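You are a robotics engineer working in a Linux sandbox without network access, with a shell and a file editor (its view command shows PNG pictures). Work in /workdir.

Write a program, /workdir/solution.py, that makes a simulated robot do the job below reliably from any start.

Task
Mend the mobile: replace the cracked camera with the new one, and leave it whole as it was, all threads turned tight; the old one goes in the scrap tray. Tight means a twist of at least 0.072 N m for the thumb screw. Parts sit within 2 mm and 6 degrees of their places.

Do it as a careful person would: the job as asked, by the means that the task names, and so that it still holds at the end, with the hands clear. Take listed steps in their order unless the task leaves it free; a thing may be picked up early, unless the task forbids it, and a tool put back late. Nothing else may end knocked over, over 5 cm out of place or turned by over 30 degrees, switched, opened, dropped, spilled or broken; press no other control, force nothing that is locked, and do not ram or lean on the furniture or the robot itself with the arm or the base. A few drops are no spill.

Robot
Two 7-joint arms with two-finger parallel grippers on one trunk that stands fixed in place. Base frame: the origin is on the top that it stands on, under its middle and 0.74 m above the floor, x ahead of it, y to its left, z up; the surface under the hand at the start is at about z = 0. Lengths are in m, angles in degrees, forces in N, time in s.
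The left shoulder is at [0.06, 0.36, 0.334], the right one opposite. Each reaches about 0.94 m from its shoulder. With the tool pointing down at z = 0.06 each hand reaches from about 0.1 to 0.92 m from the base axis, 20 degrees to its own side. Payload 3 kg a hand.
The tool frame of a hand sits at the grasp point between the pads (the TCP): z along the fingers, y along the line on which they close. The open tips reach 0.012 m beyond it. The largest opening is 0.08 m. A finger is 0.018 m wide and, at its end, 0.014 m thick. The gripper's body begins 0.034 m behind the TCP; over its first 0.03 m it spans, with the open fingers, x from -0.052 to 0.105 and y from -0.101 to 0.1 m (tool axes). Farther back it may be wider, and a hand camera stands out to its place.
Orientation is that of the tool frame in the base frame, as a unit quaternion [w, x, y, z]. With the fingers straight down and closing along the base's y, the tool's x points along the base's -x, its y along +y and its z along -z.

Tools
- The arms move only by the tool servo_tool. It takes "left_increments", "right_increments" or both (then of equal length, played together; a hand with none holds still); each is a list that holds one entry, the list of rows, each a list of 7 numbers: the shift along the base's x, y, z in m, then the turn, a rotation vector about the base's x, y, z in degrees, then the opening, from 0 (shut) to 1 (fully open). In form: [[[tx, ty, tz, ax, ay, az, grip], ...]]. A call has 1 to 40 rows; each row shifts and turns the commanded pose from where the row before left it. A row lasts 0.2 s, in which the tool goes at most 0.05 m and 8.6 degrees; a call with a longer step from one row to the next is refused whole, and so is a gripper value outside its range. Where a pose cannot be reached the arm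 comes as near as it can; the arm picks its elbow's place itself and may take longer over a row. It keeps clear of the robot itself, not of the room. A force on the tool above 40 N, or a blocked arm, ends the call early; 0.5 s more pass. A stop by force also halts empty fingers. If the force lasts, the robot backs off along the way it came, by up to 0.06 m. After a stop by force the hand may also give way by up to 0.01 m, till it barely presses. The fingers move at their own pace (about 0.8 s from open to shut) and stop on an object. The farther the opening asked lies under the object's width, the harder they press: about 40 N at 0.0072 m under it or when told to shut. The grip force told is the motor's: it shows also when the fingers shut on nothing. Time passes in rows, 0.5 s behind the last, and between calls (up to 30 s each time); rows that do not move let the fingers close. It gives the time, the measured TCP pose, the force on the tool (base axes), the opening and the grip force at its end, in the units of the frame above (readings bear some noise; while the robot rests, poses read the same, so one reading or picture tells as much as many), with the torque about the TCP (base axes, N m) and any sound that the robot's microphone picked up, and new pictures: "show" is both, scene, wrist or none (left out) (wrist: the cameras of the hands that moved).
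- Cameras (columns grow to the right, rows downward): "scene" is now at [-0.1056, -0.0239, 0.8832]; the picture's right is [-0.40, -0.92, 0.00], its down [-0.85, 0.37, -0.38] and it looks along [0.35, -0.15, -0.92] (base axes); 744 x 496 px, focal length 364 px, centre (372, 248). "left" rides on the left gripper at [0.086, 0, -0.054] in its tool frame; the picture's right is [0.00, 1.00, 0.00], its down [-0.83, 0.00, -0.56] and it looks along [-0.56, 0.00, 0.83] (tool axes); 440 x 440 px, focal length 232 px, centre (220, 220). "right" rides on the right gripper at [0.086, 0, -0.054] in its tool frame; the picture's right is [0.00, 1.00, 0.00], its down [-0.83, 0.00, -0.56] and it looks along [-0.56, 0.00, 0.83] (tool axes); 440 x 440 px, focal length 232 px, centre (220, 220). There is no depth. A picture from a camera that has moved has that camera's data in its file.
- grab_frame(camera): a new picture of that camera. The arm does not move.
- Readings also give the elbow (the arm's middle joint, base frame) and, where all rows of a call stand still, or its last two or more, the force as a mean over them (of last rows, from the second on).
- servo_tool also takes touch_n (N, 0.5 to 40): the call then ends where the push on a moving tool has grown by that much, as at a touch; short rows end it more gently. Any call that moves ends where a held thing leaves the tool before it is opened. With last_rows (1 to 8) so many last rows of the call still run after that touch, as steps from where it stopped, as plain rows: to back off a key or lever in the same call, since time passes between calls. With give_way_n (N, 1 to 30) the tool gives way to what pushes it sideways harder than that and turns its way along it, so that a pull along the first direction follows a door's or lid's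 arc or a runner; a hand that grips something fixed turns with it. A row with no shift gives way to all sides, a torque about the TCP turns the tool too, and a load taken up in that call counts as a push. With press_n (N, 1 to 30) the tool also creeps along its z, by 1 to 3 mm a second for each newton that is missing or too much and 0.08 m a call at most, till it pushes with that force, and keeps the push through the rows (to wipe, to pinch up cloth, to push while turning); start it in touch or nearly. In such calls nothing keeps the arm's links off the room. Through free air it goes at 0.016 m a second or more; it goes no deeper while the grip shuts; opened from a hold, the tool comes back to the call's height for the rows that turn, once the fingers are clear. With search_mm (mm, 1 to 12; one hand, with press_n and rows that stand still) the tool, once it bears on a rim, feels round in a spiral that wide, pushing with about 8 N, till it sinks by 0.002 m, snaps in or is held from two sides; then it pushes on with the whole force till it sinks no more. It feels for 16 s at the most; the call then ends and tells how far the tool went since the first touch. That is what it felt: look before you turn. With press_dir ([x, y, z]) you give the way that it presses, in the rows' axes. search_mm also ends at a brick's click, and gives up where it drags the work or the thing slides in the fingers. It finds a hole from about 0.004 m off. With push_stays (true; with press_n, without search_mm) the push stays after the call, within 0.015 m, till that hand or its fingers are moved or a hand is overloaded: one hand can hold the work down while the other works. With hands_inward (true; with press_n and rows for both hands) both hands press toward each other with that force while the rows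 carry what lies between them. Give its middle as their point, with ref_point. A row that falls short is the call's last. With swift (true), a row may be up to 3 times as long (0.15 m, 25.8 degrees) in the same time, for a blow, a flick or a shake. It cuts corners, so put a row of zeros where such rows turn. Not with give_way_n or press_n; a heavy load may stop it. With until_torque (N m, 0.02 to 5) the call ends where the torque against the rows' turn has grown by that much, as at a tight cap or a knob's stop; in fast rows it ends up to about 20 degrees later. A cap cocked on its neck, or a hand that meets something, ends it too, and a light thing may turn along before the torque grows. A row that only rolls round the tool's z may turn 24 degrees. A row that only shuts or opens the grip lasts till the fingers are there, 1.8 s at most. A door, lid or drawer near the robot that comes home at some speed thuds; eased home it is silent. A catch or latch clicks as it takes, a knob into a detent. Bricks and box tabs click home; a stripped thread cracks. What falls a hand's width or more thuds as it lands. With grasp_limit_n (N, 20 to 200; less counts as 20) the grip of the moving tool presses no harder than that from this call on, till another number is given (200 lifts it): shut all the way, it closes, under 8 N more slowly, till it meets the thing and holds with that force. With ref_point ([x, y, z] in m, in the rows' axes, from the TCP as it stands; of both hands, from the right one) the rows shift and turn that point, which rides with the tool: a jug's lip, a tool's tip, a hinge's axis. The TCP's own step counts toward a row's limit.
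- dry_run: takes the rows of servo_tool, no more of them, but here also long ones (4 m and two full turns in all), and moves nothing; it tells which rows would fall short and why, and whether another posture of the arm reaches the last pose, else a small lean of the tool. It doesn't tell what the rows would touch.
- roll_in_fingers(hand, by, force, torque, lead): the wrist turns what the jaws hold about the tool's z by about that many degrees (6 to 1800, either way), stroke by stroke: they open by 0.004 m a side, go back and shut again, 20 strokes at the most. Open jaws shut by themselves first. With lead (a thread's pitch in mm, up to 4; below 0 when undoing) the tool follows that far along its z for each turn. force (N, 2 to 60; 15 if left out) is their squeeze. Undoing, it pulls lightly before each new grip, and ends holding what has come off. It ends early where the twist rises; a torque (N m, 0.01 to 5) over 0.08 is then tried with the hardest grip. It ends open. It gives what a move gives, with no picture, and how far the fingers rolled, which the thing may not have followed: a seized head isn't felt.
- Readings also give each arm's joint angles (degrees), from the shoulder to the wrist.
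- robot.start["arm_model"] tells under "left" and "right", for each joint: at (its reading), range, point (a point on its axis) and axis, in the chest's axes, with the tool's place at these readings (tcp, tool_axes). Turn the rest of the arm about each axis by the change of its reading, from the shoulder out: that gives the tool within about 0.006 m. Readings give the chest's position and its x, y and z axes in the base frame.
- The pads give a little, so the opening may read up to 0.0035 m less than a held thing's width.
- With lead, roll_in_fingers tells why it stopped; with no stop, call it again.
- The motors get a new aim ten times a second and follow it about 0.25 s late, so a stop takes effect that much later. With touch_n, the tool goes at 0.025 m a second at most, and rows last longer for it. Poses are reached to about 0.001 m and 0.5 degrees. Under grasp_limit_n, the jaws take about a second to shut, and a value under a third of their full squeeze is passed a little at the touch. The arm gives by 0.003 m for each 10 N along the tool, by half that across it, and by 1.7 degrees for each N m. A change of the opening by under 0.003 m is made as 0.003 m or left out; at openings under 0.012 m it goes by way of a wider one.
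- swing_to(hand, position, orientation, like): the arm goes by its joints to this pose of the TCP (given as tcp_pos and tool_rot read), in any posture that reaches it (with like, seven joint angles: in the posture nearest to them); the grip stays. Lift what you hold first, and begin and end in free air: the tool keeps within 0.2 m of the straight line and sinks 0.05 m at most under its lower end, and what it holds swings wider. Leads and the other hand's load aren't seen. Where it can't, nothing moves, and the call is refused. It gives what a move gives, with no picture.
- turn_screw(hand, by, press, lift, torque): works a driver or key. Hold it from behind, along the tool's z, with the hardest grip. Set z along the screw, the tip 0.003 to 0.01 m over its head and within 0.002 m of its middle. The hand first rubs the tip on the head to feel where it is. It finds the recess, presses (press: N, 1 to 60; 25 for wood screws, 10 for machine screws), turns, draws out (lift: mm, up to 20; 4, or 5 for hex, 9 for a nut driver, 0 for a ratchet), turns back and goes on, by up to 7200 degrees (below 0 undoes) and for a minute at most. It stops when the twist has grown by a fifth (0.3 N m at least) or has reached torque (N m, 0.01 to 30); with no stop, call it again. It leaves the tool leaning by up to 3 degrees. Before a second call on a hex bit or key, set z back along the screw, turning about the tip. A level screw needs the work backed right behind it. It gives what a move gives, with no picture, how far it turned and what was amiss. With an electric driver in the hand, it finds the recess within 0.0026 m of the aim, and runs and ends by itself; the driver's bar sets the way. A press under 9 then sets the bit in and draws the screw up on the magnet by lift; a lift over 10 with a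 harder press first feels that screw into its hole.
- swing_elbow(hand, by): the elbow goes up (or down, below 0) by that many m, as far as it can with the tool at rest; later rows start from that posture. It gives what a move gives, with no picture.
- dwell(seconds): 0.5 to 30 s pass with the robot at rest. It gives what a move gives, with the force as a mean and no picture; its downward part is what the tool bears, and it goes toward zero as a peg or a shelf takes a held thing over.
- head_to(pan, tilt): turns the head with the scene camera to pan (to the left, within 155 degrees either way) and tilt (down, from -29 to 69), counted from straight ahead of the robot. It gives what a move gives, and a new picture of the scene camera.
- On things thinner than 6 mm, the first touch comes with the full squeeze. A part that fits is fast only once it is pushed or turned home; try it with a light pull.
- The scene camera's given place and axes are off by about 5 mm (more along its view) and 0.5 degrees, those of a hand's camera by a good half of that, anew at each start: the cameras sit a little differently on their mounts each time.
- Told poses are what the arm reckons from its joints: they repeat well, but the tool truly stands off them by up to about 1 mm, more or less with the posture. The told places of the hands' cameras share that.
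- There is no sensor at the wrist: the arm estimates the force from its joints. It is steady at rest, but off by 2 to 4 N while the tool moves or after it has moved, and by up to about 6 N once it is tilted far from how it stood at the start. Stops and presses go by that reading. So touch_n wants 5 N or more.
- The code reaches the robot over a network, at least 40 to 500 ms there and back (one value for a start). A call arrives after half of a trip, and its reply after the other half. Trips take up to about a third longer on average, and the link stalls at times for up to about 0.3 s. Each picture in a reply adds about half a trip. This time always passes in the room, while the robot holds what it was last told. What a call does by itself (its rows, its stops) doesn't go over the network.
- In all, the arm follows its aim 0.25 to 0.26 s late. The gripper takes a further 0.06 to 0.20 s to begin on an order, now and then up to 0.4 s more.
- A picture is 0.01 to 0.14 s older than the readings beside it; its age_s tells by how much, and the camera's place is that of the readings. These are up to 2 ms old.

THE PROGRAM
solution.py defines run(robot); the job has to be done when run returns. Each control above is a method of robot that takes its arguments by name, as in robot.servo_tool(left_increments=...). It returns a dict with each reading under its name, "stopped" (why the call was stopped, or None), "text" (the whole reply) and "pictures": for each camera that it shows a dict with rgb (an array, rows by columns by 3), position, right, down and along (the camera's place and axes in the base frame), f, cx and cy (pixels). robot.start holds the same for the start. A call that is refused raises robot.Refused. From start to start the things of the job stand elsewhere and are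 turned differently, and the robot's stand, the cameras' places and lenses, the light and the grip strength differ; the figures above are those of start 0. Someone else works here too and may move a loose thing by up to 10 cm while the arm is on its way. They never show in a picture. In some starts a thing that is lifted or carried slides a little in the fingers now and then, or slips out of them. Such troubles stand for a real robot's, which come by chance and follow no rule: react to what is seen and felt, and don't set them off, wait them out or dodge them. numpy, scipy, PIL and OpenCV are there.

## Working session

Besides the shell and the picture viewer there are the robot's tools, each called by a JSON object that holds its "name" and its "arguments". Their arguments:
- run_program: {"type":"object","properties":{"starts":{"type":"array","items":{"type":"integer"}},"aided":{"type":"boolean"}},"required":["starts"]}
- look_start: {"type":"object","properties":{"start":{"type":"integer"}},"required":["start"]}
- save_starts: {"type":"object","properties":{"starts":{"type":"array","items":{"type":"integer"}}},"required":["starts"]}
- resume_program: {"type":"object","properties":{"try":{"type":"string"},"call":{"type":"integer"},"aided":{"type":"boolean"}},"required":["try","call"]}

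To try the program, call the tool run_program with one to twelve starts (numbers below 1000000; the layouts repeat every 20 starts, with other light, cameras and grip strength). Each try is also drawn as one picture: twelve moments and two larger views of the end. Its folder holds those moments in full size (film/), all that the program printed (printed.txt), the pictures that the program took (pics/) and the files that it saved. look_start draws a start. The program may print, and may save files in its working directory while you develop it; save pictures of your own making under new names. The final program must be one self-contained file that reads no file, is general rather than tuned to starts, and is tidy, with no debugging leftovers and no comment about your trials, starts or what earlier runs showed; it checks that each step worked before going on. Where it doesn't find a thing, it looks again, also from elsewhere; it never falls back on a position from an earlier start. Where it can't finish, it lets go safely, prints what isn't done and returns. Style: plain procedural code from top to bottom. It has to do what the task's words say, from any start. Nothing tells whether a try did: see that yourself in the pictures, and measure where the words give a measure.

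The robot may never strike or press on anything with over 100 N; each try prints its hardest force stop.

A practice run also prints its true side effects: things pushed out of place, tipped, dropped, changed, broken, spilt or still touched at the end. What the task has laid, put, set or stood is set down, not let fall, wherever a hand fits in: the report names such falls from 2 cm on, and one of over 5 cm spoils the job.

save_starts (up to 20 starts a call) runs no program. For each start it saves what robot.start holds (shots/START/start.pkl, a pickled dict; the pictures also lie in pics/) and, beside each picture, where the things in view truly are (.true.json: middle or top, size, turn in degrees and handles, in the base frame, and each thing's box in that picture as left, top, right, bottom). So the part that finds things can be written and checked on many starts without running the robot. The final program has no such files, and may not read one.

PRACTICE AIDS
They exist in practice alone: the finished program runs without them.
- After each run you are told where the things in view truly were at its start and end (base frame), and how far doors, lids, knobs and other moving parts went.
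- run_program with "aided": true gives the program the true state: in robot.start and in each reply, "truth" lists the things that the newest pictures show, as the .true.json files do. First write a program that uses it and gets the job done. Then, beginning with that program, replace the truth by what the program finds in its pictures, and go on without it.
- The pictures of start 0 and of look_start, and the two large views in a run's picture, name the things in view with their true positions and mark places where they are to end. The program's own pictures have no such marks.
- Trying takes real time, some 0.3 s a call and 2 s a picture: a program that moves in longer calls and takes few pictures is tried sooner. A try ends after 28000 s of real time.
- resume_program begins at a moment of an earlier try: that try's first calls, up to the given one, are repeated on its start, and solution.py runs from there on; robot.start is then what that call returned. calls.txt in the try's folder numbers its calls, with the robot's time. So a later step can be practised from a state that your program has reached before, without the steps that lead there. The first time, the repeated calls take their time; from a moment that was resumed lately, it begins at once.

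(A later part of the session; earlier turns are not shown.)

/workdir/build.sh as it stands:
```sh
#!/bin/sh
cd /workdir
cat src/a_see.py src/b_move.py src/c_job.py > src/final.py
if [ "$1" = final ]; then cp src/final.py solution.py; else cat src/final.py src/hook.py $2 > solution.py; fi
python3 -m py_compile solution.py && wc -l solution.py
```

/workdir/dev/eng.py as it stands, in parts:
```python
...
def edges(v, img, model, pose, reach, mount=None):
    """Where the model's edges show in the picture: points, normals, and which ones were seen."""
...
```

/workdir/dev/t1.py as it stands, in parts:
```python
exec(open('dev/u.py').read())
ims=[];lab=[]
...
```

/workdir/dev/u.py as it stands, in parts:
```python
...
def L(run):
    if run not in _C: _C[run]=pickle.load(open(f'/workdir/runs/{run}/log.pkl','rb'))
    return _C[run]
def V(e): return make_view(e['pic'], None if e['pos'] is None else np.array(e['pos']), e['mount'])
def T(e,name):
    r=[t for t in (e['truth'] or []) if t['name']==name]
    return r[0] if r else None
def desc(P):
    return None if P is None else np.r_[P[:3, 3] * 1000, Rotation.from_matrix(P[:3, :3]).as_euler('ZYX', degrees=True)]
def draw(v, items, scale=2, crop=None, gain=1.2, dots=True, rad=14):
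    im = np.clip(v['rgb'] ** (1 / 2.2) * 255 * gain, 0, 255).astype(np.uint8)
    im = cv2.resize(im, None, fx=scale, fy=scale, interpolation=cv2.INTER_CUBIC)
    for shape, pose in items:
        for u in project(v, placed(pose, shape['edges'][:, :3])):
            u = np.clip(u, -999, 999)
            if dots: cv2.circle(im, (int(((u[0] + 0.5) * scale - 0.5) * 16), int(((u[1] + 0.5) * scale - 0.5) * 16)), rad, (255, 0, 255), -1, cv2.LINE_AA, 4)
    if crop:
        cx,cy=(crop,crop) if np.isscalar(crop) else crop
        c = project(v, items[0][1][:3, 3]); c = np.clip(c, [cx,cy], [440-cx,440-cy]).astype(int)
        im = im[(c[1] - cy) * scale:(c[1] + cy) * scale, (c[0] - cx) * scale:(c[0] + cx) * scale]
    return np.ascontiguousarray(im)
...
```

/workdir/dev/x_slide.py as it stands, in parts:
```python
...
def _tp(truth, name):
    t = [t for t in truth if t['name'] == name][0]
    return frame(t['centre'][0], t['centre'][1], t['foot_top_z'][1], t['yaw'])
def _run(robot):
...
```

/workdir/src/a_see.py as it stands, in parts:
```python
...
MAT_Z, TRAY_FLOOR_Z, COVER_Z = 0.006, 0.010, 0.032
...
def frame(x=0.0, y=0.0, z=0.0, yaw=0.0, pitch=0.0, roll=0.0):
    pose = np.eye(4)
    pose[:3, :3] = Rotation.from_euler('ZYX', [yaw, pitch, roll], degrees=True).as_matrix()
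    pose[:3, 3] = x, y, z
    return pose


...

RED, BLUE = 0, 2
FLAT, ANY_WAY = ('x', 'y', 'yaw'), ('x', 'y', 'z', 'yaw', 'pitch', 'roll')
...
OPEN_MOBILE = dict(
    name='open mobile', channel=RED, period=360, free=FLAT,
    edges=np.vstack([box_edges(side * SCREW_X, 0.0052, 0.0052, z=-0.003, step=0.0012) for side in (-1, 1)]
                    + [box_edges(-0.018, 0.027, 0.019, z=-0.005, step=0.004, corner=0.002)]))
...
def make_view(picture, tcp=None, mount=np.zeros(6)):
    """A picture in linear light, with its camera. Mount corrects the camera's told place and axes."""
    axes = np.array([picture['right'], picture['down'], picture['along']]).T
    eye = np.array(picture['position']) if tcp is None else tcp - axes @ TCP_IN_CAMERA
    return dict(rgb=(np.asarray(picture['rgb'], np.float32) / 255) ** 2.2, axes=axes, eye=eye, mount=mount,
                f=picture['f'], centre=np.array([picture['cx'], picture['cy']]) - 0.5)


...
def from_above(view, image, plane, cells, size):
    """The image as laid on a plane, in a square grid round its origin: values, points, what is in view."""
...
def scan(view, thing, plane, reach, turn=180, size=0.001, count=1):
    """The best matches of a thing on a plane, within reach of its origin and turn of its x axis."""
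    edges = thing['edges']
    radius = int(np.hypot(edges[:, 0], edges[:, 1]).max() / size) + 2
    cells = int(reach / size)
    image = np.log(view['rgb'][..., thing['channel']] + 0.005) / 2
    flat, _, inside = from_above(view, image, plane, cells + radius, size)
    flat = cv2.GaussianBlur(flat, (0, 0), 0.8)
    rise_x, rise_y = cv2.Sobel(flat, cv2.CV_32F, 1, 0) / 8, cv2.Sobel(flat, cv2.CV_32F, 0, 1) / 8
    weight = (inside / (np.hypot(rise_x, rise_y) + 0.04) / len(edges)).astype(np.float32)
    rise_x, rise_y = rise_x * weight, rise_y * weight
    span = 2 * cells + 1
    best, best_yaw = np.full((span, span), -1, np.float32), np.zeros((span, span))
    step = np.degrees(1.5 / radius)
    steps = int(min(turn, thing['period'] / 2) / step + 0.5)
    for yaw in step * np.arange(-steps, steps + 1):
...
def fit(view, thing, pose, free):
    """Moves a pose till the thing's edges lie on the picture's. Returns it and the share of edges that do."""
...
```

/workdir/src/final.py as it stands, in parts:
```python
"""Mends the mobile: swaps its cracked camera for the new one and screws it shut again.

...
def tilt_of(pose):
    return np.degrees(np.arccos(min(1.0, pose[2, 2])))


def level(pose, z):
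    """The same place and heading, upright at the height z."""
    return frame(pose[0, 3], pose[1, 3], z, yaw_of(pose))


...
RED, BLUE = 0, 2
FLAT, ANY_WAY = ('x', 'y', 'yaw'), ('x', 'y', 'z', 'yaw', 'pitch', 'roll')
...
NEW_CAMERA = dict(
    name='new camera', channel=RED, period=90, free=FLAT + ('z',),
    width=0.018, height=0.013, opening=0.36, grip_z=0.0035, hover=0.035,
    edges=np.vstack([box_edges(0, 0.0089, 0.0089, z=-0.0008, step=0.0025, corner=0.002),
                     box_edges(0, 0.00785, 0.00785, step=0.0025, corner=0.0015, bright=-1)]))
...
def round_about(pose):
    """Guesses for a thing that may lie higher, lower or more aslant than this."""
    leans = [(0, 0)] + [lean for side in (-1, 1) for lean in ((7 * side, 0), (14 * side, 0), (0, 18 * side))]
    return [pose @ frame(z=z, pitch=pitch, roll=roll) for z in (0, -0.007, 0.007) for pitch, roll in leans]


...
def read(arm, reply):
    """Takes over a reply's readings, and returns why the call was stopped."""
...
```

{"name": "run_program", "arguments": {"starts": [22,24,26,27,28,30,32,33], "aided": true}}

```text
start 22: the program ran to its end; ended at 112 s after 84 calls; force stops 0; side effects: none; picture: runs/019_start22/film.png
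truly, at the start (base frame, m): new camera middle [0.271, -0.042, 0.013], turned -91.0 degrees; yellow back cover middle [0.345, -0.02, 0.023], turned -90.0 degrees; thumb screw middle [0.345, 0.036, 0.032], turned -90.0 degrees; scrap top [0.303, -0.154, 0.01], turned -82.0 degrees; rugged mobile leaflet middle [0.634, -0.018, 0.133], turned -91.0 degrees; scrap tray middle [0.303, -0.154, 0.017], turned -82.0 degrees; rugged mobile middle [0.345, -0.02, 0.018], turned -90.0 degrees; teal work mat middle [0.36, -0.02, 0.008], turned -90.0 degrees
truly, at the end (base frame, m): new camera middle [0.272, -0.041, 0.013], turned -92.0 degrees; yellow back cover middle [0.345, -0.02, 0.023], turned -90.0 degrees; thumb screw middle [0.345, 0.036, 0.032], turned -90.0 degrees; thumb screw middle [0.345, -0.075, 0.032], turned -90.0 degrees; scrap top [0.303, -0.154, 0.01], turned -82.0 degrees; rugged mobile middle [0.345, -0.02, 0.018], turned -90.0 degrees; teal work mat middle [0.36, -0.02, 0.008], turned -90.0 degrees; scrap tray middle [0.303, -0.154, 0.017], turned -82.0 degrees; rugged mobile leaflet middle [0.634, -0.018, 0.133], turned -91.0 degrees
  14.4 hover [  0.6   0.  -45. ] tilt 0 w 0.0286 world [0.271, -0.042, 0.013]
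  22.9 lifted [  0.3  -0.5 -10.2] tilt 0 w 0.0172 world [0.27, -0.042, 0.046]
  26.2 carried [  0.5  -0.4 -10.4] tilt 0 w 0.0172 world [0.315, -0.029, 0.046]
  29.3 carried [  0.2   0.3 -10.3] tilt 0 w 0.0172 world [0.271, -0.042, 0.046]
  32.5 carried [  0.8   0.  -10.1] tilt 0 w 0.0172 world [0.315, -0.029, 0.046]
  35.6 carried [  0.5   0.1 -10.3] tilt 0 w 0.0172 world [0.271, -0.043, 0.046]
  44.7 released [  0.8   0.1 -44.7] tilt 0 w 0.0293 world [0.271, -0.042, 0.013]
  47.5 hover [ -0.2  -0.6 -44.5] tilt 0 w 0.0293 world [0.271, -0.042, 0.013]
  56.1 lifted [ 0.3 -0.2 -9.3] tilt 0 w 0.0172 world [0.271, -0.042, 0.047]
  59.2 carried [-0.8 -0.1 -9.5] tilt 0 w 0.0172 world [0.315, -0.028, 0.047]
  62.4 carried [  0.3   0.3 -10.1] tilt 0 w 0.0172 world [0.272, -0.042, 0.046]
  65.5 carried [-0.   0.3 -9.4] tilt 0 w 0.0172 world [0.315, -0.029, 0.047]
  68.7 carried [ -0.5   0.2 -10.1] tilt 0 w 0.0172 world [0.272, -0.041, 0.046]
  77.7 released [ -0.7   0.3 -44.1] tilt 0 w 0.0293 world [0.271, -0.041, 0.013]
  80.5 hover [  0.3  -0.3 -45. ] tilt 0 w 0.0293 world [0.271, -0.041, 0.013]
  89.1 lifted [  0.3   0.  -10.6] tilt 0 w 0.0172 world [0.271, -0.041, 0.046]
  92.3 carried [  1.2   0.2 -10.8] tilt 0 w 0.0172 world [0.316, -0.029, 0.046]
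  95.4 carried [  1.   -0.1 -10.4] tilt 0 w 0.0172 world [0.271, -0.042, 0.046]
  98.7 carried [  0.8  -0.3 -10.6] tilt 0 w 0.0172 world [0.315, -0.029, 0.046]
 101.9 carried [  1.2   0.3 -10.3] tilt 0 w 0.0172 world [0.271, -0.042, 0.046]
 111.1 released [  0.6   0.5 -45. ] tilt 0 w 0.0293 world [0.272, -0.041, 0.013]

start 24: the program ran to its end; ended at 93 s after 84 calls; force stops 0; side effects: none; picture: runs/019_start24/film.png
truly, at the start (base frame, m): new camera middle [0.2, -0.007, 0.013], turned 50.0 degrees; yellow back cover middle [0.295, 0.08, 0.023], turned -90.0 degrees; thumb screw middle [0.295, 0.136, 0.032], turned -90.0 degrees; thumb screw middle [0.295, 0.025, 0.032], turned -90.0 degrees; scrap top [0.375, -0.14, 0.01], turned -90.0 degrees; rugged mobile leaflet middle [0.576, 0.094, 0.133], turned -89.0 degrees; scrap tray middle [0.375, -0.14, 0.017], turned -90.0 degrees; teal work mat middle [0.31, 0.08, 0.008], turned -90.0 degrees; rugged mobile middle [0.295, 0.08, 0.018], turned -90.0 degrees
truly, at the end (base frame, m): new camera middle [0.2, -0.007, 0.013], turned 49.0 degrees; yellow back cover middle [0.295, 0.08, 0.023], turned -90.0 degrees; thumb screw middle [0.295, 0.025, 0.032], turned -90.0 degrees; scrap top [0.375, -0.14, 0.01], turned -90.0 degrees; rugged mobile middle [0.295, 0.08, 0.018], turned -90.0 degrees; teal work mat middle [0.31, 0.08, 0.008], turned -90.0 degrees; scrap tray middle [0.375, -0.14, 0.017], turned -90.0 degrees; rugged mobile leaflet middle [0.576, 0.094, 0.133], turned -89.0 degrees
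  12.7 hover [  0.2   0.6 -44.5] tilt 0 w 0.0288 world [0.2, -0.007, 0.013]
  19.9 lifted [ 0.6  0.  -9.9] tilt 0 w 0.0173 world [0.2, -0.007, 0.046]
  22.6 carried [ 0.2  0.1 -9.4] tilt 0 w 0.0173 world [0.257, 0.045, 0.047]
  25.4 carried [  0.4   0.1 -10. ] tilt 0 w 0.0173 world [0.2, -0.007, 0.046]
  28.0 carried [-0.4 -0.3 -9.6] tilt 0 w 0.0173 world [0.257, 0.046, 0.046]
  30.5 carried [ -0.4   0.5 -11.9] tilt 0 w 0.0173 world [0.201, -0.006, 0.044]
  38.1 released [ -0.4   0.1 -46.2] tilt 0 w 0.0291 world [0.2, -0.007, 0.013]
  40.1 hover [  0.7  -0.4 -44.4] tilt 0 w 0.0291 world [0.2, -0.007, 0.013]
  47.2 lifted [ 0.1  0.1 -9.3] tilt 0 w 0.0173 world [0.2, -0.007, 0.047]
  49.8 carried [ 0.7 -0.1 -9. ] tilt 0 w 0.0173 world [0.256, 0.045, 0.047]
  52.5 carried [ 0.1  0.1 -9.4] tilt 1 w 0.0173 world [0.2, -0.007, 0.047]
  55.1 carried [ 0.3 -0.2 -9.3] tilt 0 w 0.0173 world [0.257, 0.045, 0.047]
  57.6 carried [ 0.   0.2 -9.2] tilt 0 w 0.0173 world [0.2, -0.007, 0.047]
  65.5 released [  0.6   0.6 -43.5] tilt 0 w 0.0291 world [0.2, -0.007, 0.013]
  67.5 hover [ -0.4  -0.1 -45. ] tilt 0 w 0.0291 world [0.2, -0.007, 0.013]
  74.6 lifted [ 0.2  0.4 -9.6] tilt 0 w 0.0173 world [0.2, -0.007, 0.046]
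  77.4 carried [-0.2  0.1 -9.7] tilt 1 w 0.0173 world [0.257, 0.046, 0.046]
  79.9 carried [-0.1  0.  -9.7] tilt 0 w 0.0173 world [0.2, -0.007, 0.046]
  82.5 carried [ 0.1 -0.1 -9.7] tilt 1 w 0.0173 world [0.257, 0.045, 0.046]
  85.1 carried [ 0.6  0.4 -9.8] tilt 1 w 0.0173 world [0.2, -0.007, 0.046]
  92.8 released [ -0.1   0.5 -44.1] tilt 0 w 0.0291 world [0.2, -0.007, 0.013]

start 26: the program ran to its end; ended at 105 s after 86 calls; force stops 0; side effects: none; picture: runs/019_start26/film.png
truly, at the start (base frame, m): new camera middle [0.241, -0.153, 0.013], turned 150.0 degrees; yellow back cover middle [0.295, 0.03, 0.023], turned -90.0 degrees; thumb screw middle [0.295, 0.086, 0.032], turned -90.0 degrees; thumb screw middle [0.295, -0.025, 0.032], turned -90.0 degrees; scrap top [0.375, -0.19, 0.01], turned -90.0 degrees; rugged mobile leaflet middle [0.584, 0.068, 0.133], turned -92.0 degrees; scrap tray middle [0.375, -0.19, 0.017], turned -90.0 degrees; teal work mat middle [0.31, 0.03, 0.008], turned -90.0 degrees; rugged mobile middle [0.295, 0.03, 0.018], turned -90.0 degrees
truly, at the end (base frame, m): new camera middle [0.233, -0.234, 0.013], turned 156.0 degrees; yellow back cover middle [0.295, 0.03, 0.023], turned -90.0 degrees; thumb screw middle [0.295, 0.086, 0.032], turned -90.0 degrees; thumb screw middle [0.295, -0.025, 0.032], turned -90.0 degrees; scrap top [0.375, -0.19, 0.01], turned -90.0 degrees; scrap tray middle [0.375, -0.19, 0.017], turned -90.0 degrees; rugged mobile middle [0.295, 0.03, 0.018], turned -90.0 degrees; teal work mat middle [0.31, 0.03, 0.008], turned -90.0 degrees
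  11.8 hover [ 74.3  31.8 -44.4] tilt 0 w 0.0293 world [0.232, -0.233, 0.013]
  20.6 lifted [  0.2   0.2 -10.1] tilt 0 w 0.0173 world [0.232, -0.233, 0.046]
  24.2 carried [  0.6   0.6 -10.8] tilt 0 w 0.0173 world [0.27, -0.076, 0.046]
  27.9 carried [ 0.2  0.5 -9.9] tilt 0 w 0.0173 world [0.232, -0.233, 0.046]
  31.4 carried [  0.1   0.  -10.5] tilt 0 w 0.0173 world [0.27, -0.076, 0.046]
  35.0 carried [  0.5   1.  -10.1] tilt 0 w 0.0173 world [0.233, -0.233, 0.046]
  42.8 released [  0.1   0.6 -44.3] tilt 0 w 0.0293 world [0.232, -0.233, 0.013]
  44.7 hover [ -0.1  -0.2 -44.8] tilt 0 w 0.0293 world [0.232, -0.233, 0.013]
  51.8 lifted [-0.   0.2 -9. ] tilt 0 w 0.0173 world [0.233, -0.233, 0.047]
  55.3 carried [-0.7  0.2 -9. ] tilt 0 w 0.0173 world [0.27, -0.075, 0.047]
  59.0 carried [ 0.4  0.4 -9.1] tilt 0 w 0.0173 world [0.233, -0.233, 0.047]
  62.7 carried [-0.1  0.6 -9.2] tilt 0 w 0.0173 world [0.271, -0.076, 0.047]
  66.2 carried [ -0.5   0.2 -10.1] tilt 0 w 0.0173 world [0.233, -0.232, 0.046]
  73.8 released [ -0.6   1.1 -43.8] tilt 0 w 0.0293 world [0.233, -0.233, 0.013]
  75.8 hover [ -0.2   0.3 -44.6] tilt 0 w 0.0293 world [0.233, -0.233, 0.013]
  83.1 lifted [  0.5   0.3 -10.5] tilt 0 w 0.0173 world [0.233, -0.234, 0.046]
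  86.7 carried [  0.3   0.6 -10.6] tilt 0 w 0.0173 world [0.27, -0.076, 0.046]
  90.2 carried [  0.5   1.  -10.1] tilt 0 w 0.0173 world [0.234, -0.234, 0.046]
  93.7 carried [  0.6  -0.1 -10.2] tilt 0 w 0.0173 world [0.27, -0.076, 0.047]
  97.3 carried [  0.6   0.5 -10.9] tilt 0 w 0.0173 world [0.233, -0.234, 0.045]
 105.0 released [  0.4   0.1 -44.9] tilt 0 w 0.0293 world [0.233, -0.234, 0.013]

start 27: the program ran to its end; ended at 96 s after 84 calls; force stops 0; side effects: none; picture: runs/019_start27/film.png
truly, at the start (base frame, m): new camera middle [0.192, -0.084, 0.013], turned -132.0 degrees; yellow back cover middle [0.295, -0.02, 0.023], turned -90.0 degrees; scrap top [0.165, -0.209, 0.01], turned 30.0 degrees; rugged mobile leaflet middle [0.578, -0.037, 0.133], turned -91.0 degrees; teal work mat middle [0.31, -0.02, 0.008], turned -90.0 degrees
truly, at the end (base frame, m): new camera middle [0.193, -0.084, 0.013], turned -132.0 degrees; yellow back cover middle [0.295, -0.02, 0.023], turned -90.0 degrees; thumb screw middle [0.295, -0.075, 0.032], turned -90.0 degrees; scrap top [0.165, -0.209, 0.01], turned 30.0 degrees; rugged mobile middle [0.295, -0.02, 0.018], turned -90.0 degrees; scrap tray middle [0.165, -0.209, 0.017], turned 30.0 degrees; teal work mat middle [0.31, -0.02, 0.008], turned -90.0 degrees; rugged mobile leaflet middle [0.578, -0.037, 0.133], turned -91.0 degrees
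  13.2 hover [  0.4   0.2 -44.7] tilt 0 w 0.029 world [0.192, -0.084, 0.013]
  20.6 lifted [ 0.2  0.4 -9.8] tilt 0 w 0.0172 world [0.192, -0.084, 0.046]
  23.3 carried [ 0.3  0.7 -9.1] tilt 0 w 0.0172 world [0.254, -0.046, 0.047]
  26.0 carried [ 0.1  0.6 -9.9] tilt 0 w 0.0172 world [0.192, -0.084, 0.046]
  28.7 carried [-0.1  0.8 -9.6] tilt 0 w 0.0172 world [0.254, -0.046, 0.046]
  31.4 carried [-0.1  0.7 -9.1] tilt 0 w 0.0172 world [0.193, -0.084, 0.047]
  39.2 released [  0.3   0.2 -43.9] tilt 0 w 0.029 world [0.192, -0.084, 0.013]
  41.4 hover [  0.3   0.2 -43.9] tilt 0 w 0.029 world [0.192, -0.084, 0.013]
  48.9 lifted [-0.6  0.8 -9.3] tilt 0 w 0.0172 world [0.193, -0.084, 0.047]
  51.6 carried [-0.1  0.5 -9.9] tilt 0 w 0.0172 world [0.254, -0.046, 0.046]
  54.3 carried [-0.2  0.7 -9.8] tilt 0 w 0.0172 world [0.193, -0.084, 0.047]
  57.0 carried [ -0.7   0.8 -10. ] tilt 0 w 0.0172 world [0.255, -0.045, 0.046]
  59.6 carried [-0.3  1.  -9.2] tilt 0 w 0.0172 world [0.193, -0.085, 0.047]
  67.7 released [  0.1   0.5 -43.9] tilt 0 w 0.029 world [0.192, -0.084, 0.013]
  69.8 hover [ -0.2  -0.1 -45. ] tilt 0 w 0.029 world [0.192, -0.084, 0.013]
  77.2 lifted [  0.4   1.4 -10.7] tilt 0 w 0.0172 world [0.193, -0.085, 0.046]
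  79.9 carried [  0.    0.3 -10.6] tilt 0 w 0.0172 world [0.254, -0.046, 0.046]
  82.6 carried [  0.1   0.7 -10.4] tilt 0 w 0.0172 world [0.193, -0.084, 0.047]
  85.3 carried [  0.4   0.8 -10.7] tilt 0 w 0.0172 world [0.254, -0.046, 0.046]
  88.0 carried [ -0.    1.3 -10.6] tilt 0 w 0.0172 world [0.193, -0.085, 0.046]
  95.9 released [  0.3   0.  -45.4] tilt 0 w 0.029 world [0.193, -0.084, 0.013]

start 28: the program ran to its end; ended at 86 s after 75 calls; force stops 0; side effects: none; picture: runs/019_start28/film.png
truly, at the start (base frame, m): new camera middle [0.304, -0.187, 0.013], turned -146.0 degrees; yellow back cover middle [0.345, 0.03, 0.023], turned -90.0 degrees; thumb screw middle [0.345, 0.086, 0.032], turned -90.0 degrees; scrap top [0.425, -0.19, 0.01], turned -90.0 degrees; rugged mobile leaflet middle [0.632, 0.037, 0.133], turned -91.0 degrees; teal work mat middle [0.36, 0.03, 0.008], turned -90.0 degrees; rugged mobile middle [0.345, 0.03, 0.018], turned -90.0 degrees; scrap tray middle [0.425, -0.19, 0.017], turned -90.0 degrees
truly, at the end (base frame, m): new camera middle [0.312, -0.144, 0.013], turned -146.0 degrees; yellow back cover middle [0.345, 0.03, 0.023], turned -90.0 degrees; thumb screw middle [0.345, 0.086, 0.032], turned -90.0 degrees; scrap top [0.425, -0.19, 0.01], turned -90.0 degrees; scrap tray middle [0.425, -0.19, 0.017], turned -90.0 degrees; rugged mobile middle [0.345, 0.03, 0.018], turned -90.0 degrees; teal work mat middle [0.36, 0.03, 0.008], turned -90.0 degrees; rugged mobile leaflet middle [0.632, 0.037, 0.133], turned -91.0 degrees
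  12.6 hover [  0.3   0.9 -45. ] tilt 0 w 0.0288 world [0.304, -0.187, 0.013]
  19.8 lifted [ 0.4  0.2 -9.3] tilt 0 w 0.0173 world [0.304, -0.188, 0.047]
  22.6 carried [ 23.4  25.4 -44.2] tilt 0 w 0.0 world [0.313, -0.144, 0.013]
  26.2 released [ 23.4  24.9 -78.7] tilt 0 w 0.029 world [0.313, -0.144, 0.013]
  29.1 hover [ -1.    0.1 -45.3] tilt 0 w 0.029 world [0.313, -0.144, 0.013]
  36.3 lifted [  0.2   0.5 -10. ] tilt 0 w 0.0173 world [0.313, -0.144, 0.047]
  39.3 carried [ 0.3  0.5 -9.4] tilt 0 w 0.0173 world [0.332, -0.04, 0.047]
  42.3 carried [-0.2 -0.1 -9.4] tilt 1 w 0.0173 world [0.313, -0.143, 0.048]
  45.3 carried [-0.3  0.3 -9.9] tilt 0 w 0.0173 world [0.333, -0.04, 0.047]
  48.4 carried [  0.4  -0.3 -10.1] tilt 0 w 0.0173 world [0.312, -0.143, 0.047]
  56.5 released [ -0.3   0.6 -43.5] tilt 0 w 0.0293 world [0.313, -0.144, 0.013]
  58.5 hover [  0.3   0.1 -45.2] tilt 0 w 0.0293 world [0.313, -0.144, 0.013]
  65.5 lifted [  0.1   0.4 -10. ] tilt 0 w 0.0173 world [0.313, -0.144, 0.047]
  68.5 carried [  0.4   0.5 -10. ] tilt 0 w 0.0173 world [0.332, -0.04, 0.047]
  71.5 carried [ -0.3  -0.3 -10.4] tilt 0 w 0.0173 world [0.313, -0.143, 0.047]
  74.5 carried [ -0.1   0.2 -10.9] tilt 0 w 0.0173 world [0.332, -0.04, 0.046]
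  77.5 carried [  0.1   0.9 -10.7] tilt 0 w 0.0173 world [0.314, -0.144, 0.046]
  85.5 released [  0.8   0.7 -45. ] tilt 0 w 0.0293 world [0.312, -0.144, 0.013]

start 30: the program ran to its end; ended at 123 s after 84 calls; force stops 0; side effects: none; picture: runs/019_start30/film.png
truly, at the start (base frame, m): new camera middle [0.254, -0.102, 0.013], turned -179.0 degrees; yellow back cover middle [0.295, 0.03, 0.023], turned -90.0 degrees; scrap top [0.23, -0.195, 0.01], turned 170.0 degrees; rugged mobile leaflet middle [0.575, 0.03, 0.133], turned -90.0 degrees; scrap tray middle [0.23, -0.195, 0.017], turned 170.0 degrees; rugged mobile middle [0.295, 0.03, 0.018], turned -90.0 degrees; teal work mat middle [0.31, 0.03, 0.008], turned -90.0 degrees
truly, at the end (base frame, m): new camera middle [0.253, -0.102, 0.013], turned -179.0 degrees; yellow back cover middle [0.295, 0.03, 0.023], turned -90.0 degrees; thumb screw middle [0.295, -0.025, 0.032], turned -90.0 degrees; scrap top [0.23, -0.195, 0.01], turned 170.0 degrees; scrap tray middle [0.23, -0.195, 0.017], turned 170.0 degrees; rugged mobile middle [0.295, 0.03, 0.018], turned -90.0 degrees; teal work mat middle [0.31, 0.03, 0.008], turned -90.0 degrees; rugged mobile leaflet middle [0.575, 0.03, 0.133], turned -90.0 degrees
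  15.6 hover [  0.5  -0.1 -45.1] tilt 0 w 0.0292 world [0.254, -0.102, 0.013]
  24.9 lifted [ -0.2   0.4 -10.6] tilt 0 w 0.017 world [0.254, -0.102, 0.046]
  28.6 carried [  0.4   0.3 -10.3] tilt 0 w 0.017 world [0.279, -0.023, 0.047]
  32.4 carried [  0.2  -0.4 -10.9] tilt 0 w 0.017 world [0.253, -0.102, 0.045]
  36.2 carried [ -0.4  -0.6 -10.7] tilt 0 w 0.017 world [0.278, -0.023, 0.046]
  40.0 carried [ -0.2  -0.4 -10.7] tilt 0 w 0.017 world [0.253, -0.102, 0.046]
  49.5 released [ -0.3  -0.4 -44.6] tilt 0 w 0.0292 world [0.253, -0.102, 0.013]
  52.5 hover [  0.2  -0.4 -44.7] tilt 0 w 0.0292 world [0.253, -0.102, 0.013]
  61.1 lifted [  0.6  -0.  -10. ] tilt 0 w 0.017 world [0.253, -0.103, 0.046]
  64.9 carried [-0.   0.3 -9.4] tilt 0 w 0.017 world [0.279, -0.023, 0.047]
  68.7 carried [  0.3  -0.1 -10. ] tilt 0 w 0.017 world [0.253, -0.102, 0.046]
  72.6 carried [ 0.4 -0.  -9.1] tilt 0 w 0.017 world [0.278, -0.024, 0.047]
  76.4 carried [ 0.2 -0.2 -9.7] tilt 0 w 0.017 world [0.253, -0.102, 0.046]
  85.8 released [ -0.3   0.4 -44.2] tilt 0 w 0.0292 world [0.253, -0.102, 0.013]
  88.8 hover [ -0.3   0.4 -44.2] tilt 0 w 0.0292 world [0.253, -0.102, 0.013]
  97.5 lifted [ 0.5 -0.  -9.8] tilt 0 w 0.017 world [0.253, -0.102, 0.046]
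 101.3 carried [ 0.7  0.1 -9.8] tilt 0 w 0.017 world [0.278, -0.024, 0.046]
 105.1 carried [ 1.4 -0.  -9.9] tilt 0 w 0.017 world [0.253, -0.102, 0.046]
 108.9 carried [  0.8  -0.5 -10.1] tilt 0 w 0.017 world [0.278, -0.024, 0.046]
 112.7 carried [ 0.6 -0.6 -9.7] tilt 0 w 0.017 world [0.252, -0.102, 0.046]
 122.1 released [  0.8  -0.4 -44.2] tilt 0 w 0.0292 world [0.253, -0.102, 0.013]

start 32: the program ran to its end; ended at 105 s after 84 calls; force stops 0; side effects: none; picture: runs/019_start32/film.png
truly, at the start (base frame, m): new camera middle [0.283, -0.002, 0.013], turned -99.0 degrees; yellow back cover middle [0.345, 0.03, 0.023], turned -90.0 degrees; scrap top [0.351, -0.202, 0.01], turned 165.0 degrees; rugged mobile leaflet middle [0.63, 0.032, 0.133], turned -91.0 degrees; scrap tray middle [0.351, -0.202, 0.017], turned 165.0 degrees; rugged mobile middle [0.345, 0.03, 0.018], turned -90.0 degrees; teal work mat middle [0.36, 0.03, 0.008], turned -90.0 degrees
truly, at the end (base frame, m): new camera middle [0.283, 0.002, 0.013], turned -99.0 degrees; yellow back cover middle [0.345, 0.03, 0.023], turned -90.0 degrees; thumb screw middle [0.345, -0.025, 0.032], turned -90.0 degrees; scrap top [0.351, -0.202, 0.01], turned 165.0 degrees; rugged mobile middle [0.345, 0.03, 0.018], turned -90.0 degrees; teal work mat middle [0.36, 0.03, 0.008], turned -90.0 degrees; scrap tray middle [0.351, -0.202, 0.017], turned 165.0 degrees; rugged mobile leaflet middle [0.63, 0.032, 0.133], turned -91.0 degrees
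  15.1 hover [ -0.1  -0.5 -44.5] tilt 0 w 0.0293 world [0.283, -0.002, 0.013]
  23.0 lifted [ 0.1 -0.7 -9.7] tilt 1 w 0.0172 world [0.283, 0.0, 0.046]
  26.0 carried [ 0.5 -0.3 -9.3] tilt 1 w 0.0172 world [0.32, 0.018, 0.047]
  28.8 carried [  0.2  -0.3 -10.1] tilt 1 w 0.0172 world [0.283, -0.001, 0.046]
  31.7 carried [ 0.  -0.  -9.8] tilt 1 w 0.0172 world [0.32, 0.018, 0.046]
  34.6 carried [-0.1 -0.1 -9.6] tilt 1 w 0.0172 world [0.283, -0.001, 0.046]
  43.0 released [  0.7  -0.1 -44.5] tilt 0 w 0.0293 world [0.283, 0.0, 0.013]
  45.5 hover [  0.1  -0.3 -44.5] tilt 0 w 0.0293 world [0.283, 0.0, 0.013]
  53.8 lifted [ -0.5  -0.6 -10.4] tilt 0 w 0.0172 world [0.283, 0.001, 0.046]
  56.6 carried [ -1.3  -0.2 -10.4] tilt 0 w 0.0172 world [0.321, 0.018, 0.046]
  59.5 carried [-0.9 -0.9 -9.9] tilt 0 w 0.0172 world [0.284, 0.001, 0.046]
  62.4 carried [ -1.3  -0.5 -10. ] tilt 0 w 0.0172 world [0.321, 0.018, 0.047]
  65.2 carried [ -1.2  -0.3 -10. ] tilt 0 w 0.0172 world [0.284, 0.001, 0.046]
  73.9 released [ -1.5  -1.3 -44.3] tilt 0 w 0.0293 world [0.284, 0.001, 0.013]
  76.4 hover [ -0.    0.  -44.3] tilt 0 w 0.0293 world [0.284, 0.001, 0.013]
  84.4 lifted [ 1.3 -0.7 -9.5] tilt 0 w 0.0172 world [0.283, 0.002, 0.047]
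  87.2 carried [ 0.6 -1.  -9.7] tilt 0 w 0.0172 world [0.32, 0.019, 0.047]
  89.9 carried [ 0.8 -0.7 -9.6] tilt 0 w 0.0172 world [0.284, 0.003, 0.047]
  92.6 carried [  0.3  -0.1 -10.4] tilt 0 w 0.0172 world [0.32, 0.018, 0.046]
  95.3 carried [  0.3  -0.8 -10.3] tilt 0 w 0.0172 world [0.284, 0.002, 0.046]
 104.1 released [  1.4  -0.3 -44. ] tilt 0 w 0.0293 world [0.283, 0.002, 0.013]

start 33: the program ran to its end; ended at 92 s after 80 calls; force stops 0; side effects: none; picture: runs/019_start33/film.png
truly, at the start (base frame, m): new camera middle [0.255, -0.166, 0.013], turned -139.0 degrees; yellow back cover middle [0.295, 0.08, 0.023], turned -90.0 degrees; thumb screw middle [0.295, 0.136, 0.032], turned -90.0 degrees; thumb screw middle [0.295, 0.025, 0.032], turned -90.0 degrees; scrap top [0.375, -0.14, 0.01], turned -90.0 degrees; rugged mobile leaflet middle [0.584, 0.063, 0.133], turned -89.0 degrees; scrap tray middle [0.375, -0.14, 0.017], turned -90.0 degrees; teal work mat middle [0.31, 0.08, 0.008], turned -90.0 degrees; rugged mobile middle [0.295, 0.08, 0.018], turned -90.0 degrees
truly, at the end (base frame, m): new camera middle [0.266, -0.103, 0.013], turned -139.0 degrees; yellow back cover middle [0.295, 0.08, 0.023], turned -90.0 degrees; thumb screw middle [0.295, 0.136, 0.032], turned -90.0 degrees; thumb screw middle [0.295, 0.025, 0.032], turned -90.0 degrees; scrap top [0.375, -0.14, 0.01], turned -90.0 degrees; scrap tray middle [0.375, -0.14, 0.017], turned -90.0 degrees; rugged mobile middle [0.295, 0.08, 0.018], turned -90.0 degrees; teal work mat middle [0.31, 0.08, 0.008], turned -90.0 degrees; rugged mobile leaflet middle [0.584, 0.063, 0.133], turned -89.0 degrees
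  12.1 hover [  0.2  -0.2 -43.8] tilt 0 w 0.0287 world [0.255, -0.166, 0.013]
  19.1 lifted [-0.3 -0.2 -9.8] tilt 0 w 0.0173 world [0.255, -0.165, 0.046]
  22.5 carried [ 0.4  0.1 -9.5] tilt 0 w 0.0173 world [0.278, -0.019, 0.047]
  25.8 carried [ -0.   -0.3 -10.2] tilt 0 w 0.0173 world [0.255, -0.165, 0.045]
  29.1 carried [ -0.1  -0.3 -11. ] tilt 0 w 0.0173 world [0.279, -0.018, 0.045]
  32.5 carried [ -0.4  -0.1 -10.5] tilt 0 w 0.0173 world [0.255, -0.165, 0.045]
  40.3 released [ -0.1  -0.2 -44.6] tilt 0 w 0.0293 world [0.255, -0.166, 0.013]
  42.3 hover [  0.5   0.3 -44.8] tilt 0 w 0.0293 world [0.255, -0.166, 0.013]
  49.3 lifted [ -0.1   0.2 -10.3] tilt 0 w 0.0173 world [0.255, -0.166, 0.046]
  52.6 carried [-0.3 -0.4 -9.5] tilt 0 w 0.0173 world [0.279, -0.018, 0.047]
  55.9 carried [ -0.2   0.  -10.2] tilt 0 w 0.0173 world [0.255, -0.166, 0.046]
  59.2 carried [ -0.7   0.2 -10.3] tilt 0 w 0.0173 world [0.28, -0.018, 0.046]
  62.5 carried [ 0.1  0.1 -9.8] tilt 1 w 0.0173 world [0.254, -0.166, 0.046]
  70.3 released [ -0.   -0.5 -44.4] tilt 0 w 0.0293 world [0.255, -0.165, 0.013]
  72.3 hover [ -0.   -0.5 -44.5] tilt 0 w 0.0293 world [0.255, -0.165, 0.013]
  79.3 lifted [ 0.3 -0.  -9.9] tilt 0 w 0.0173 world [0.255, -0.165, 0.046]
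  82.6 carried [-0.6  0.6 -9.7] tilt 0 w 0.0173 world [0.28, -0.018, 0.047]
  85.9 carried [ 0.4 -0.1 -9.5] tilt 0 w 0.0173 world [0.255, -0.165, 0.046]
  88.6 carried [ 24.7  21.9 -42.9] tilt 0 w 0.0 world [0.266, -0.103, 0.013]
  92.1 released [ 25.   22.2 -77.3] tilt 0 w 0.0291 world [0.266, -0.103, 0.013]
```

```bash
cd /workdir && python3 - <<'E'
s=open('src/a_see.py').read()
s=s.replace("""    edges = thing['edges']
    radius = int(np.hypot(edges[:, 0], edges[:, 1]).max() / size) + 2
    cells = int(reach / size)
    image = np.log(view['rgb'][..., thing['channel']] + 0.005) / 2
    flat, _, inside = from_above(view, image, plane, cells + radius, size)
""","""    edges = thing['edges']
    radius = int(np.hypot(edges[:, 0], edges[:, 1]).max() / size) + 2
    cells = int(reach / size)
    image = np.log(view['rgb'][..., thing['channel']] + 0.005) / 2
    flat, _, inside = from_above(view, image, plane @ frame(z=edges[:, 2].mean()), cells + radius, size)
""")
s=s.replace("RED, BLUE = 0, 2","RED, BLUE, WHITE = 0, 2, 3")
s=s.replace("""    return dict(rgb=(np.asarray(picture['rgb'], np.float32) / 255) ** 2.2, axes=axes, eye=eye, mount=mount,
""","""    rgb = (np.asarray(picture['rgb'], np.float32) / 255) ** 2.2
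    return dict(rgb=np.dstack([rgb, rgb.min(-1)]), axes=axes, eye=eye, mount=mount,
""")
open('src/a_see.py','w').write(s)
s=open('dev/u.py').read()
s=s.replace("np.clip(v['rgb'] ** (1 / 2.2)","np.clip(v['rgb'][...,:3] ** (1 / 2.2)")
open('dev/u.py','w').write(s)
E
./build.sh; cat > dev/t3.py <<'E'
exec(open('dev/u.py').read())
import os
for run in sorted(os.listdir('runs')):
    if not run.startswith(('016',)): continue
    out=[]
    for i,e in enumerate(L(run)):
        if 'look_inside' in e['tag']:
            t=T(e,'rugged mobile'); P=frame(*t['centre'][:2],COVER_Z,t['yaw'])
            v=V(e); r=[]
            for d in ((0,0),(0.003,0),(-0.003,0.002)):
                p,s=fit(v,OPEN_MOBILE,scan(v,OPEN_MOBILE,P@frame(*d),0.015,8)[0][1],FLAT); r.append((desc(np.linalg.inv(P)@p)[[0,1,3]],s))
            out.append('%d%s %s %.2f|%.1f'%(i,e['hand'][0],np.round(r[0][0],1),r[0][1],max(abs(x[0]-r[0][0]).max() for x in r)))
    print(run,*out,sep='  ')
E
python3 dev/t3.py
```

```text
963 solution.py
016_start21  32l [-0.7 -0.7  0.8] 0.95|0.0  37l [-0.4  0.4  0.7] 0.89|0.0  38r [-0.1  0.4 -0.3] 0.76|0.0  40r [-0.1  0.5 -0.3] 0.79|0.0  45r [ 0.2  0.7 -0.2] 0.82|0.0  47r [-0.   0.6 -0.3] 0.83|0.0  54r [ 0.   0.7 -0.3] 0.81|0.0  56r [ 0.1  0.4 -0.3] 0.74|0.0  62r [-0.1  0.3 -0.5] 0.84|0.0  64r [-0.2  0.2 -0.5] 0.79|0.0
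016_start25  32l [-0.4  0.6  0.2] 0.82|0.0  36l [ 0.2 -0.2  0.2] 0.79|0.0  37r [-0.6 -0.7  0.7] 0.86|0.0  39r [-0.3 -0.7  0.7] 0.95|0.0  44r [-0.6 -0.1 -0. ] 0.97|0.0  46r [-0.5 -0.3  0. ] 0.95|0.0  47r [-0.6 -0.5  0.1] 0.97|0.0  54r [-0.6 -0.8  0.8] 0.93|0.0
016_start29  31l [-0.5 -0.1 -1. ] 0.87|0.0  36l [ 0.2 -0.4 -1.1] 0.83|0.0  37r [ 0.3  0.2 -0.4] 0.93|0.0
016_start38  27r [-0.5 -0.7  0.4] 0.85|0.0  28r [-0.5 -0.5  0.4] 0.90|0.0  32r [-0.6 -0.5  0.5] 0.92|0.0  34r [-0.3 -0.7  0.5] 0.94|0.0  39r [-0.7  0.3  0.1] 0.75|0.0  40r [-0.4  0.3 -0. ] 0.75|0.0  42r [-0.6  0.4 -0.1] 0.84|0.0  49r [-0.9 -0.4  0.2] 0.85|0.0  51r [-0.6 -0.3  0.3] 0.84|0.0  57r [-0.6  0.4 -0. ] 0.81|0.0  59r [-0.4  0.5  0. ] 0.81|0.0  60r [-0.6  0.4 -0.1] 0.79|0.0  65r [-0.2  0.2 -0. ] 0.75|0.0  66r [-0.2  0.2 -0. ] 0.76|0.0
```

```bash
cd /workdir && cat > dev/t4.py <<'E'
exec(open('dev/u.py').read())
import os,time
data=[]
for run in sorted(os.listdir('runs')):
    if not run.startswith(('016',)): continue
    for i,e in enumerate(L(run)):
        if 'H' in e and e['tag'].startswith(('look<pick','pick<','look_inside<camera','look<look_inside<camera')) and 'cover' not in e['tag'].replace('<put_on_cover',''):
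            best=None
            for name in ('new camera','cracked camera'):
                t=T(e,name)
                if t:
                    d=np.linalg.norm(np.array(t['centre'][:2])-e['H'][:2,3])
                    if best is None or d<best[0]: best=(d,name,t)
            if best and best[0]<0.08: data.append((run,i,e,best[1],best[2]))
print(len(data),{d[2]['tag'] for d in data})
for run,i,e,name,t in data:
    v=V(e); P=frame(*t['centre'][:2],t['centre'][2]+0.0065,t['yaw'])
    line='%s %2d %s %s t%2d z%.0f'%(run[-2:],i,name[:3],e['tag'][:9],t['tilt'],t['foot_top_z'][1]*1000)
    for ch in (RED,WHITE):
        th=dict(NEW_CAMERA,channel=ch)
        starts=sorted((scan(v,th,g,0.015,8)[0] for g in round_about(P@frame(0.002,-0.001,0.001))),key=lambda s:-s[0])
        fits=[fit(v,th,p,ANY_WAY) for _,p in starts[:4]]
        p,s=max(fits,key=lambda r:r[1])
        c=(p@frame(z=-0.0065))[:3,3]-t['centre']
        pf,sf=fit(v,th,scan(v,th,level(P,t['foot_top_z'][1] if t['tilt']<5 else 0.028),0.015,8)[0][1],FLAT)
        line+=' || %s tilt %4.1f s %.2f flat %.2f'%(np.round(c*1000,1),tilt_of(p),s,sf)
    print(line)
E
time python3 dev/t4.py
```

```text
0 set()
real	0m0.745s
user	0m0.753s
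sys	0m0.188s
```

```bash
cd /workdir && python3 - <<'E'
exec(open('dev/u.py').read())
print({e['tag'] for e in L('016_start21')})
E
sed -i "s/if 'H' in e and e\['tag'\].startswith.*/if 'H' in e and (('pick<' in e['tag'] and 'check_load' not in e['tag']) or 'camera_is_seated' in e['tag']):/" dev/t4.py && time python3 dev/t4.py
```

```text
{'look<look<comes_free', 'survey', 'look<look<gauge_camera', 'look<look<pick', 'look<look<free_spot', 'look<look<check_load', 'look<look<look_inside', 'look<look<seek', 'look<look<put_in_tray', 'look<look<look_at_screw'}
0 set()
real	0m0.715s
user	0m0.732s
sys	0m0.176s
```

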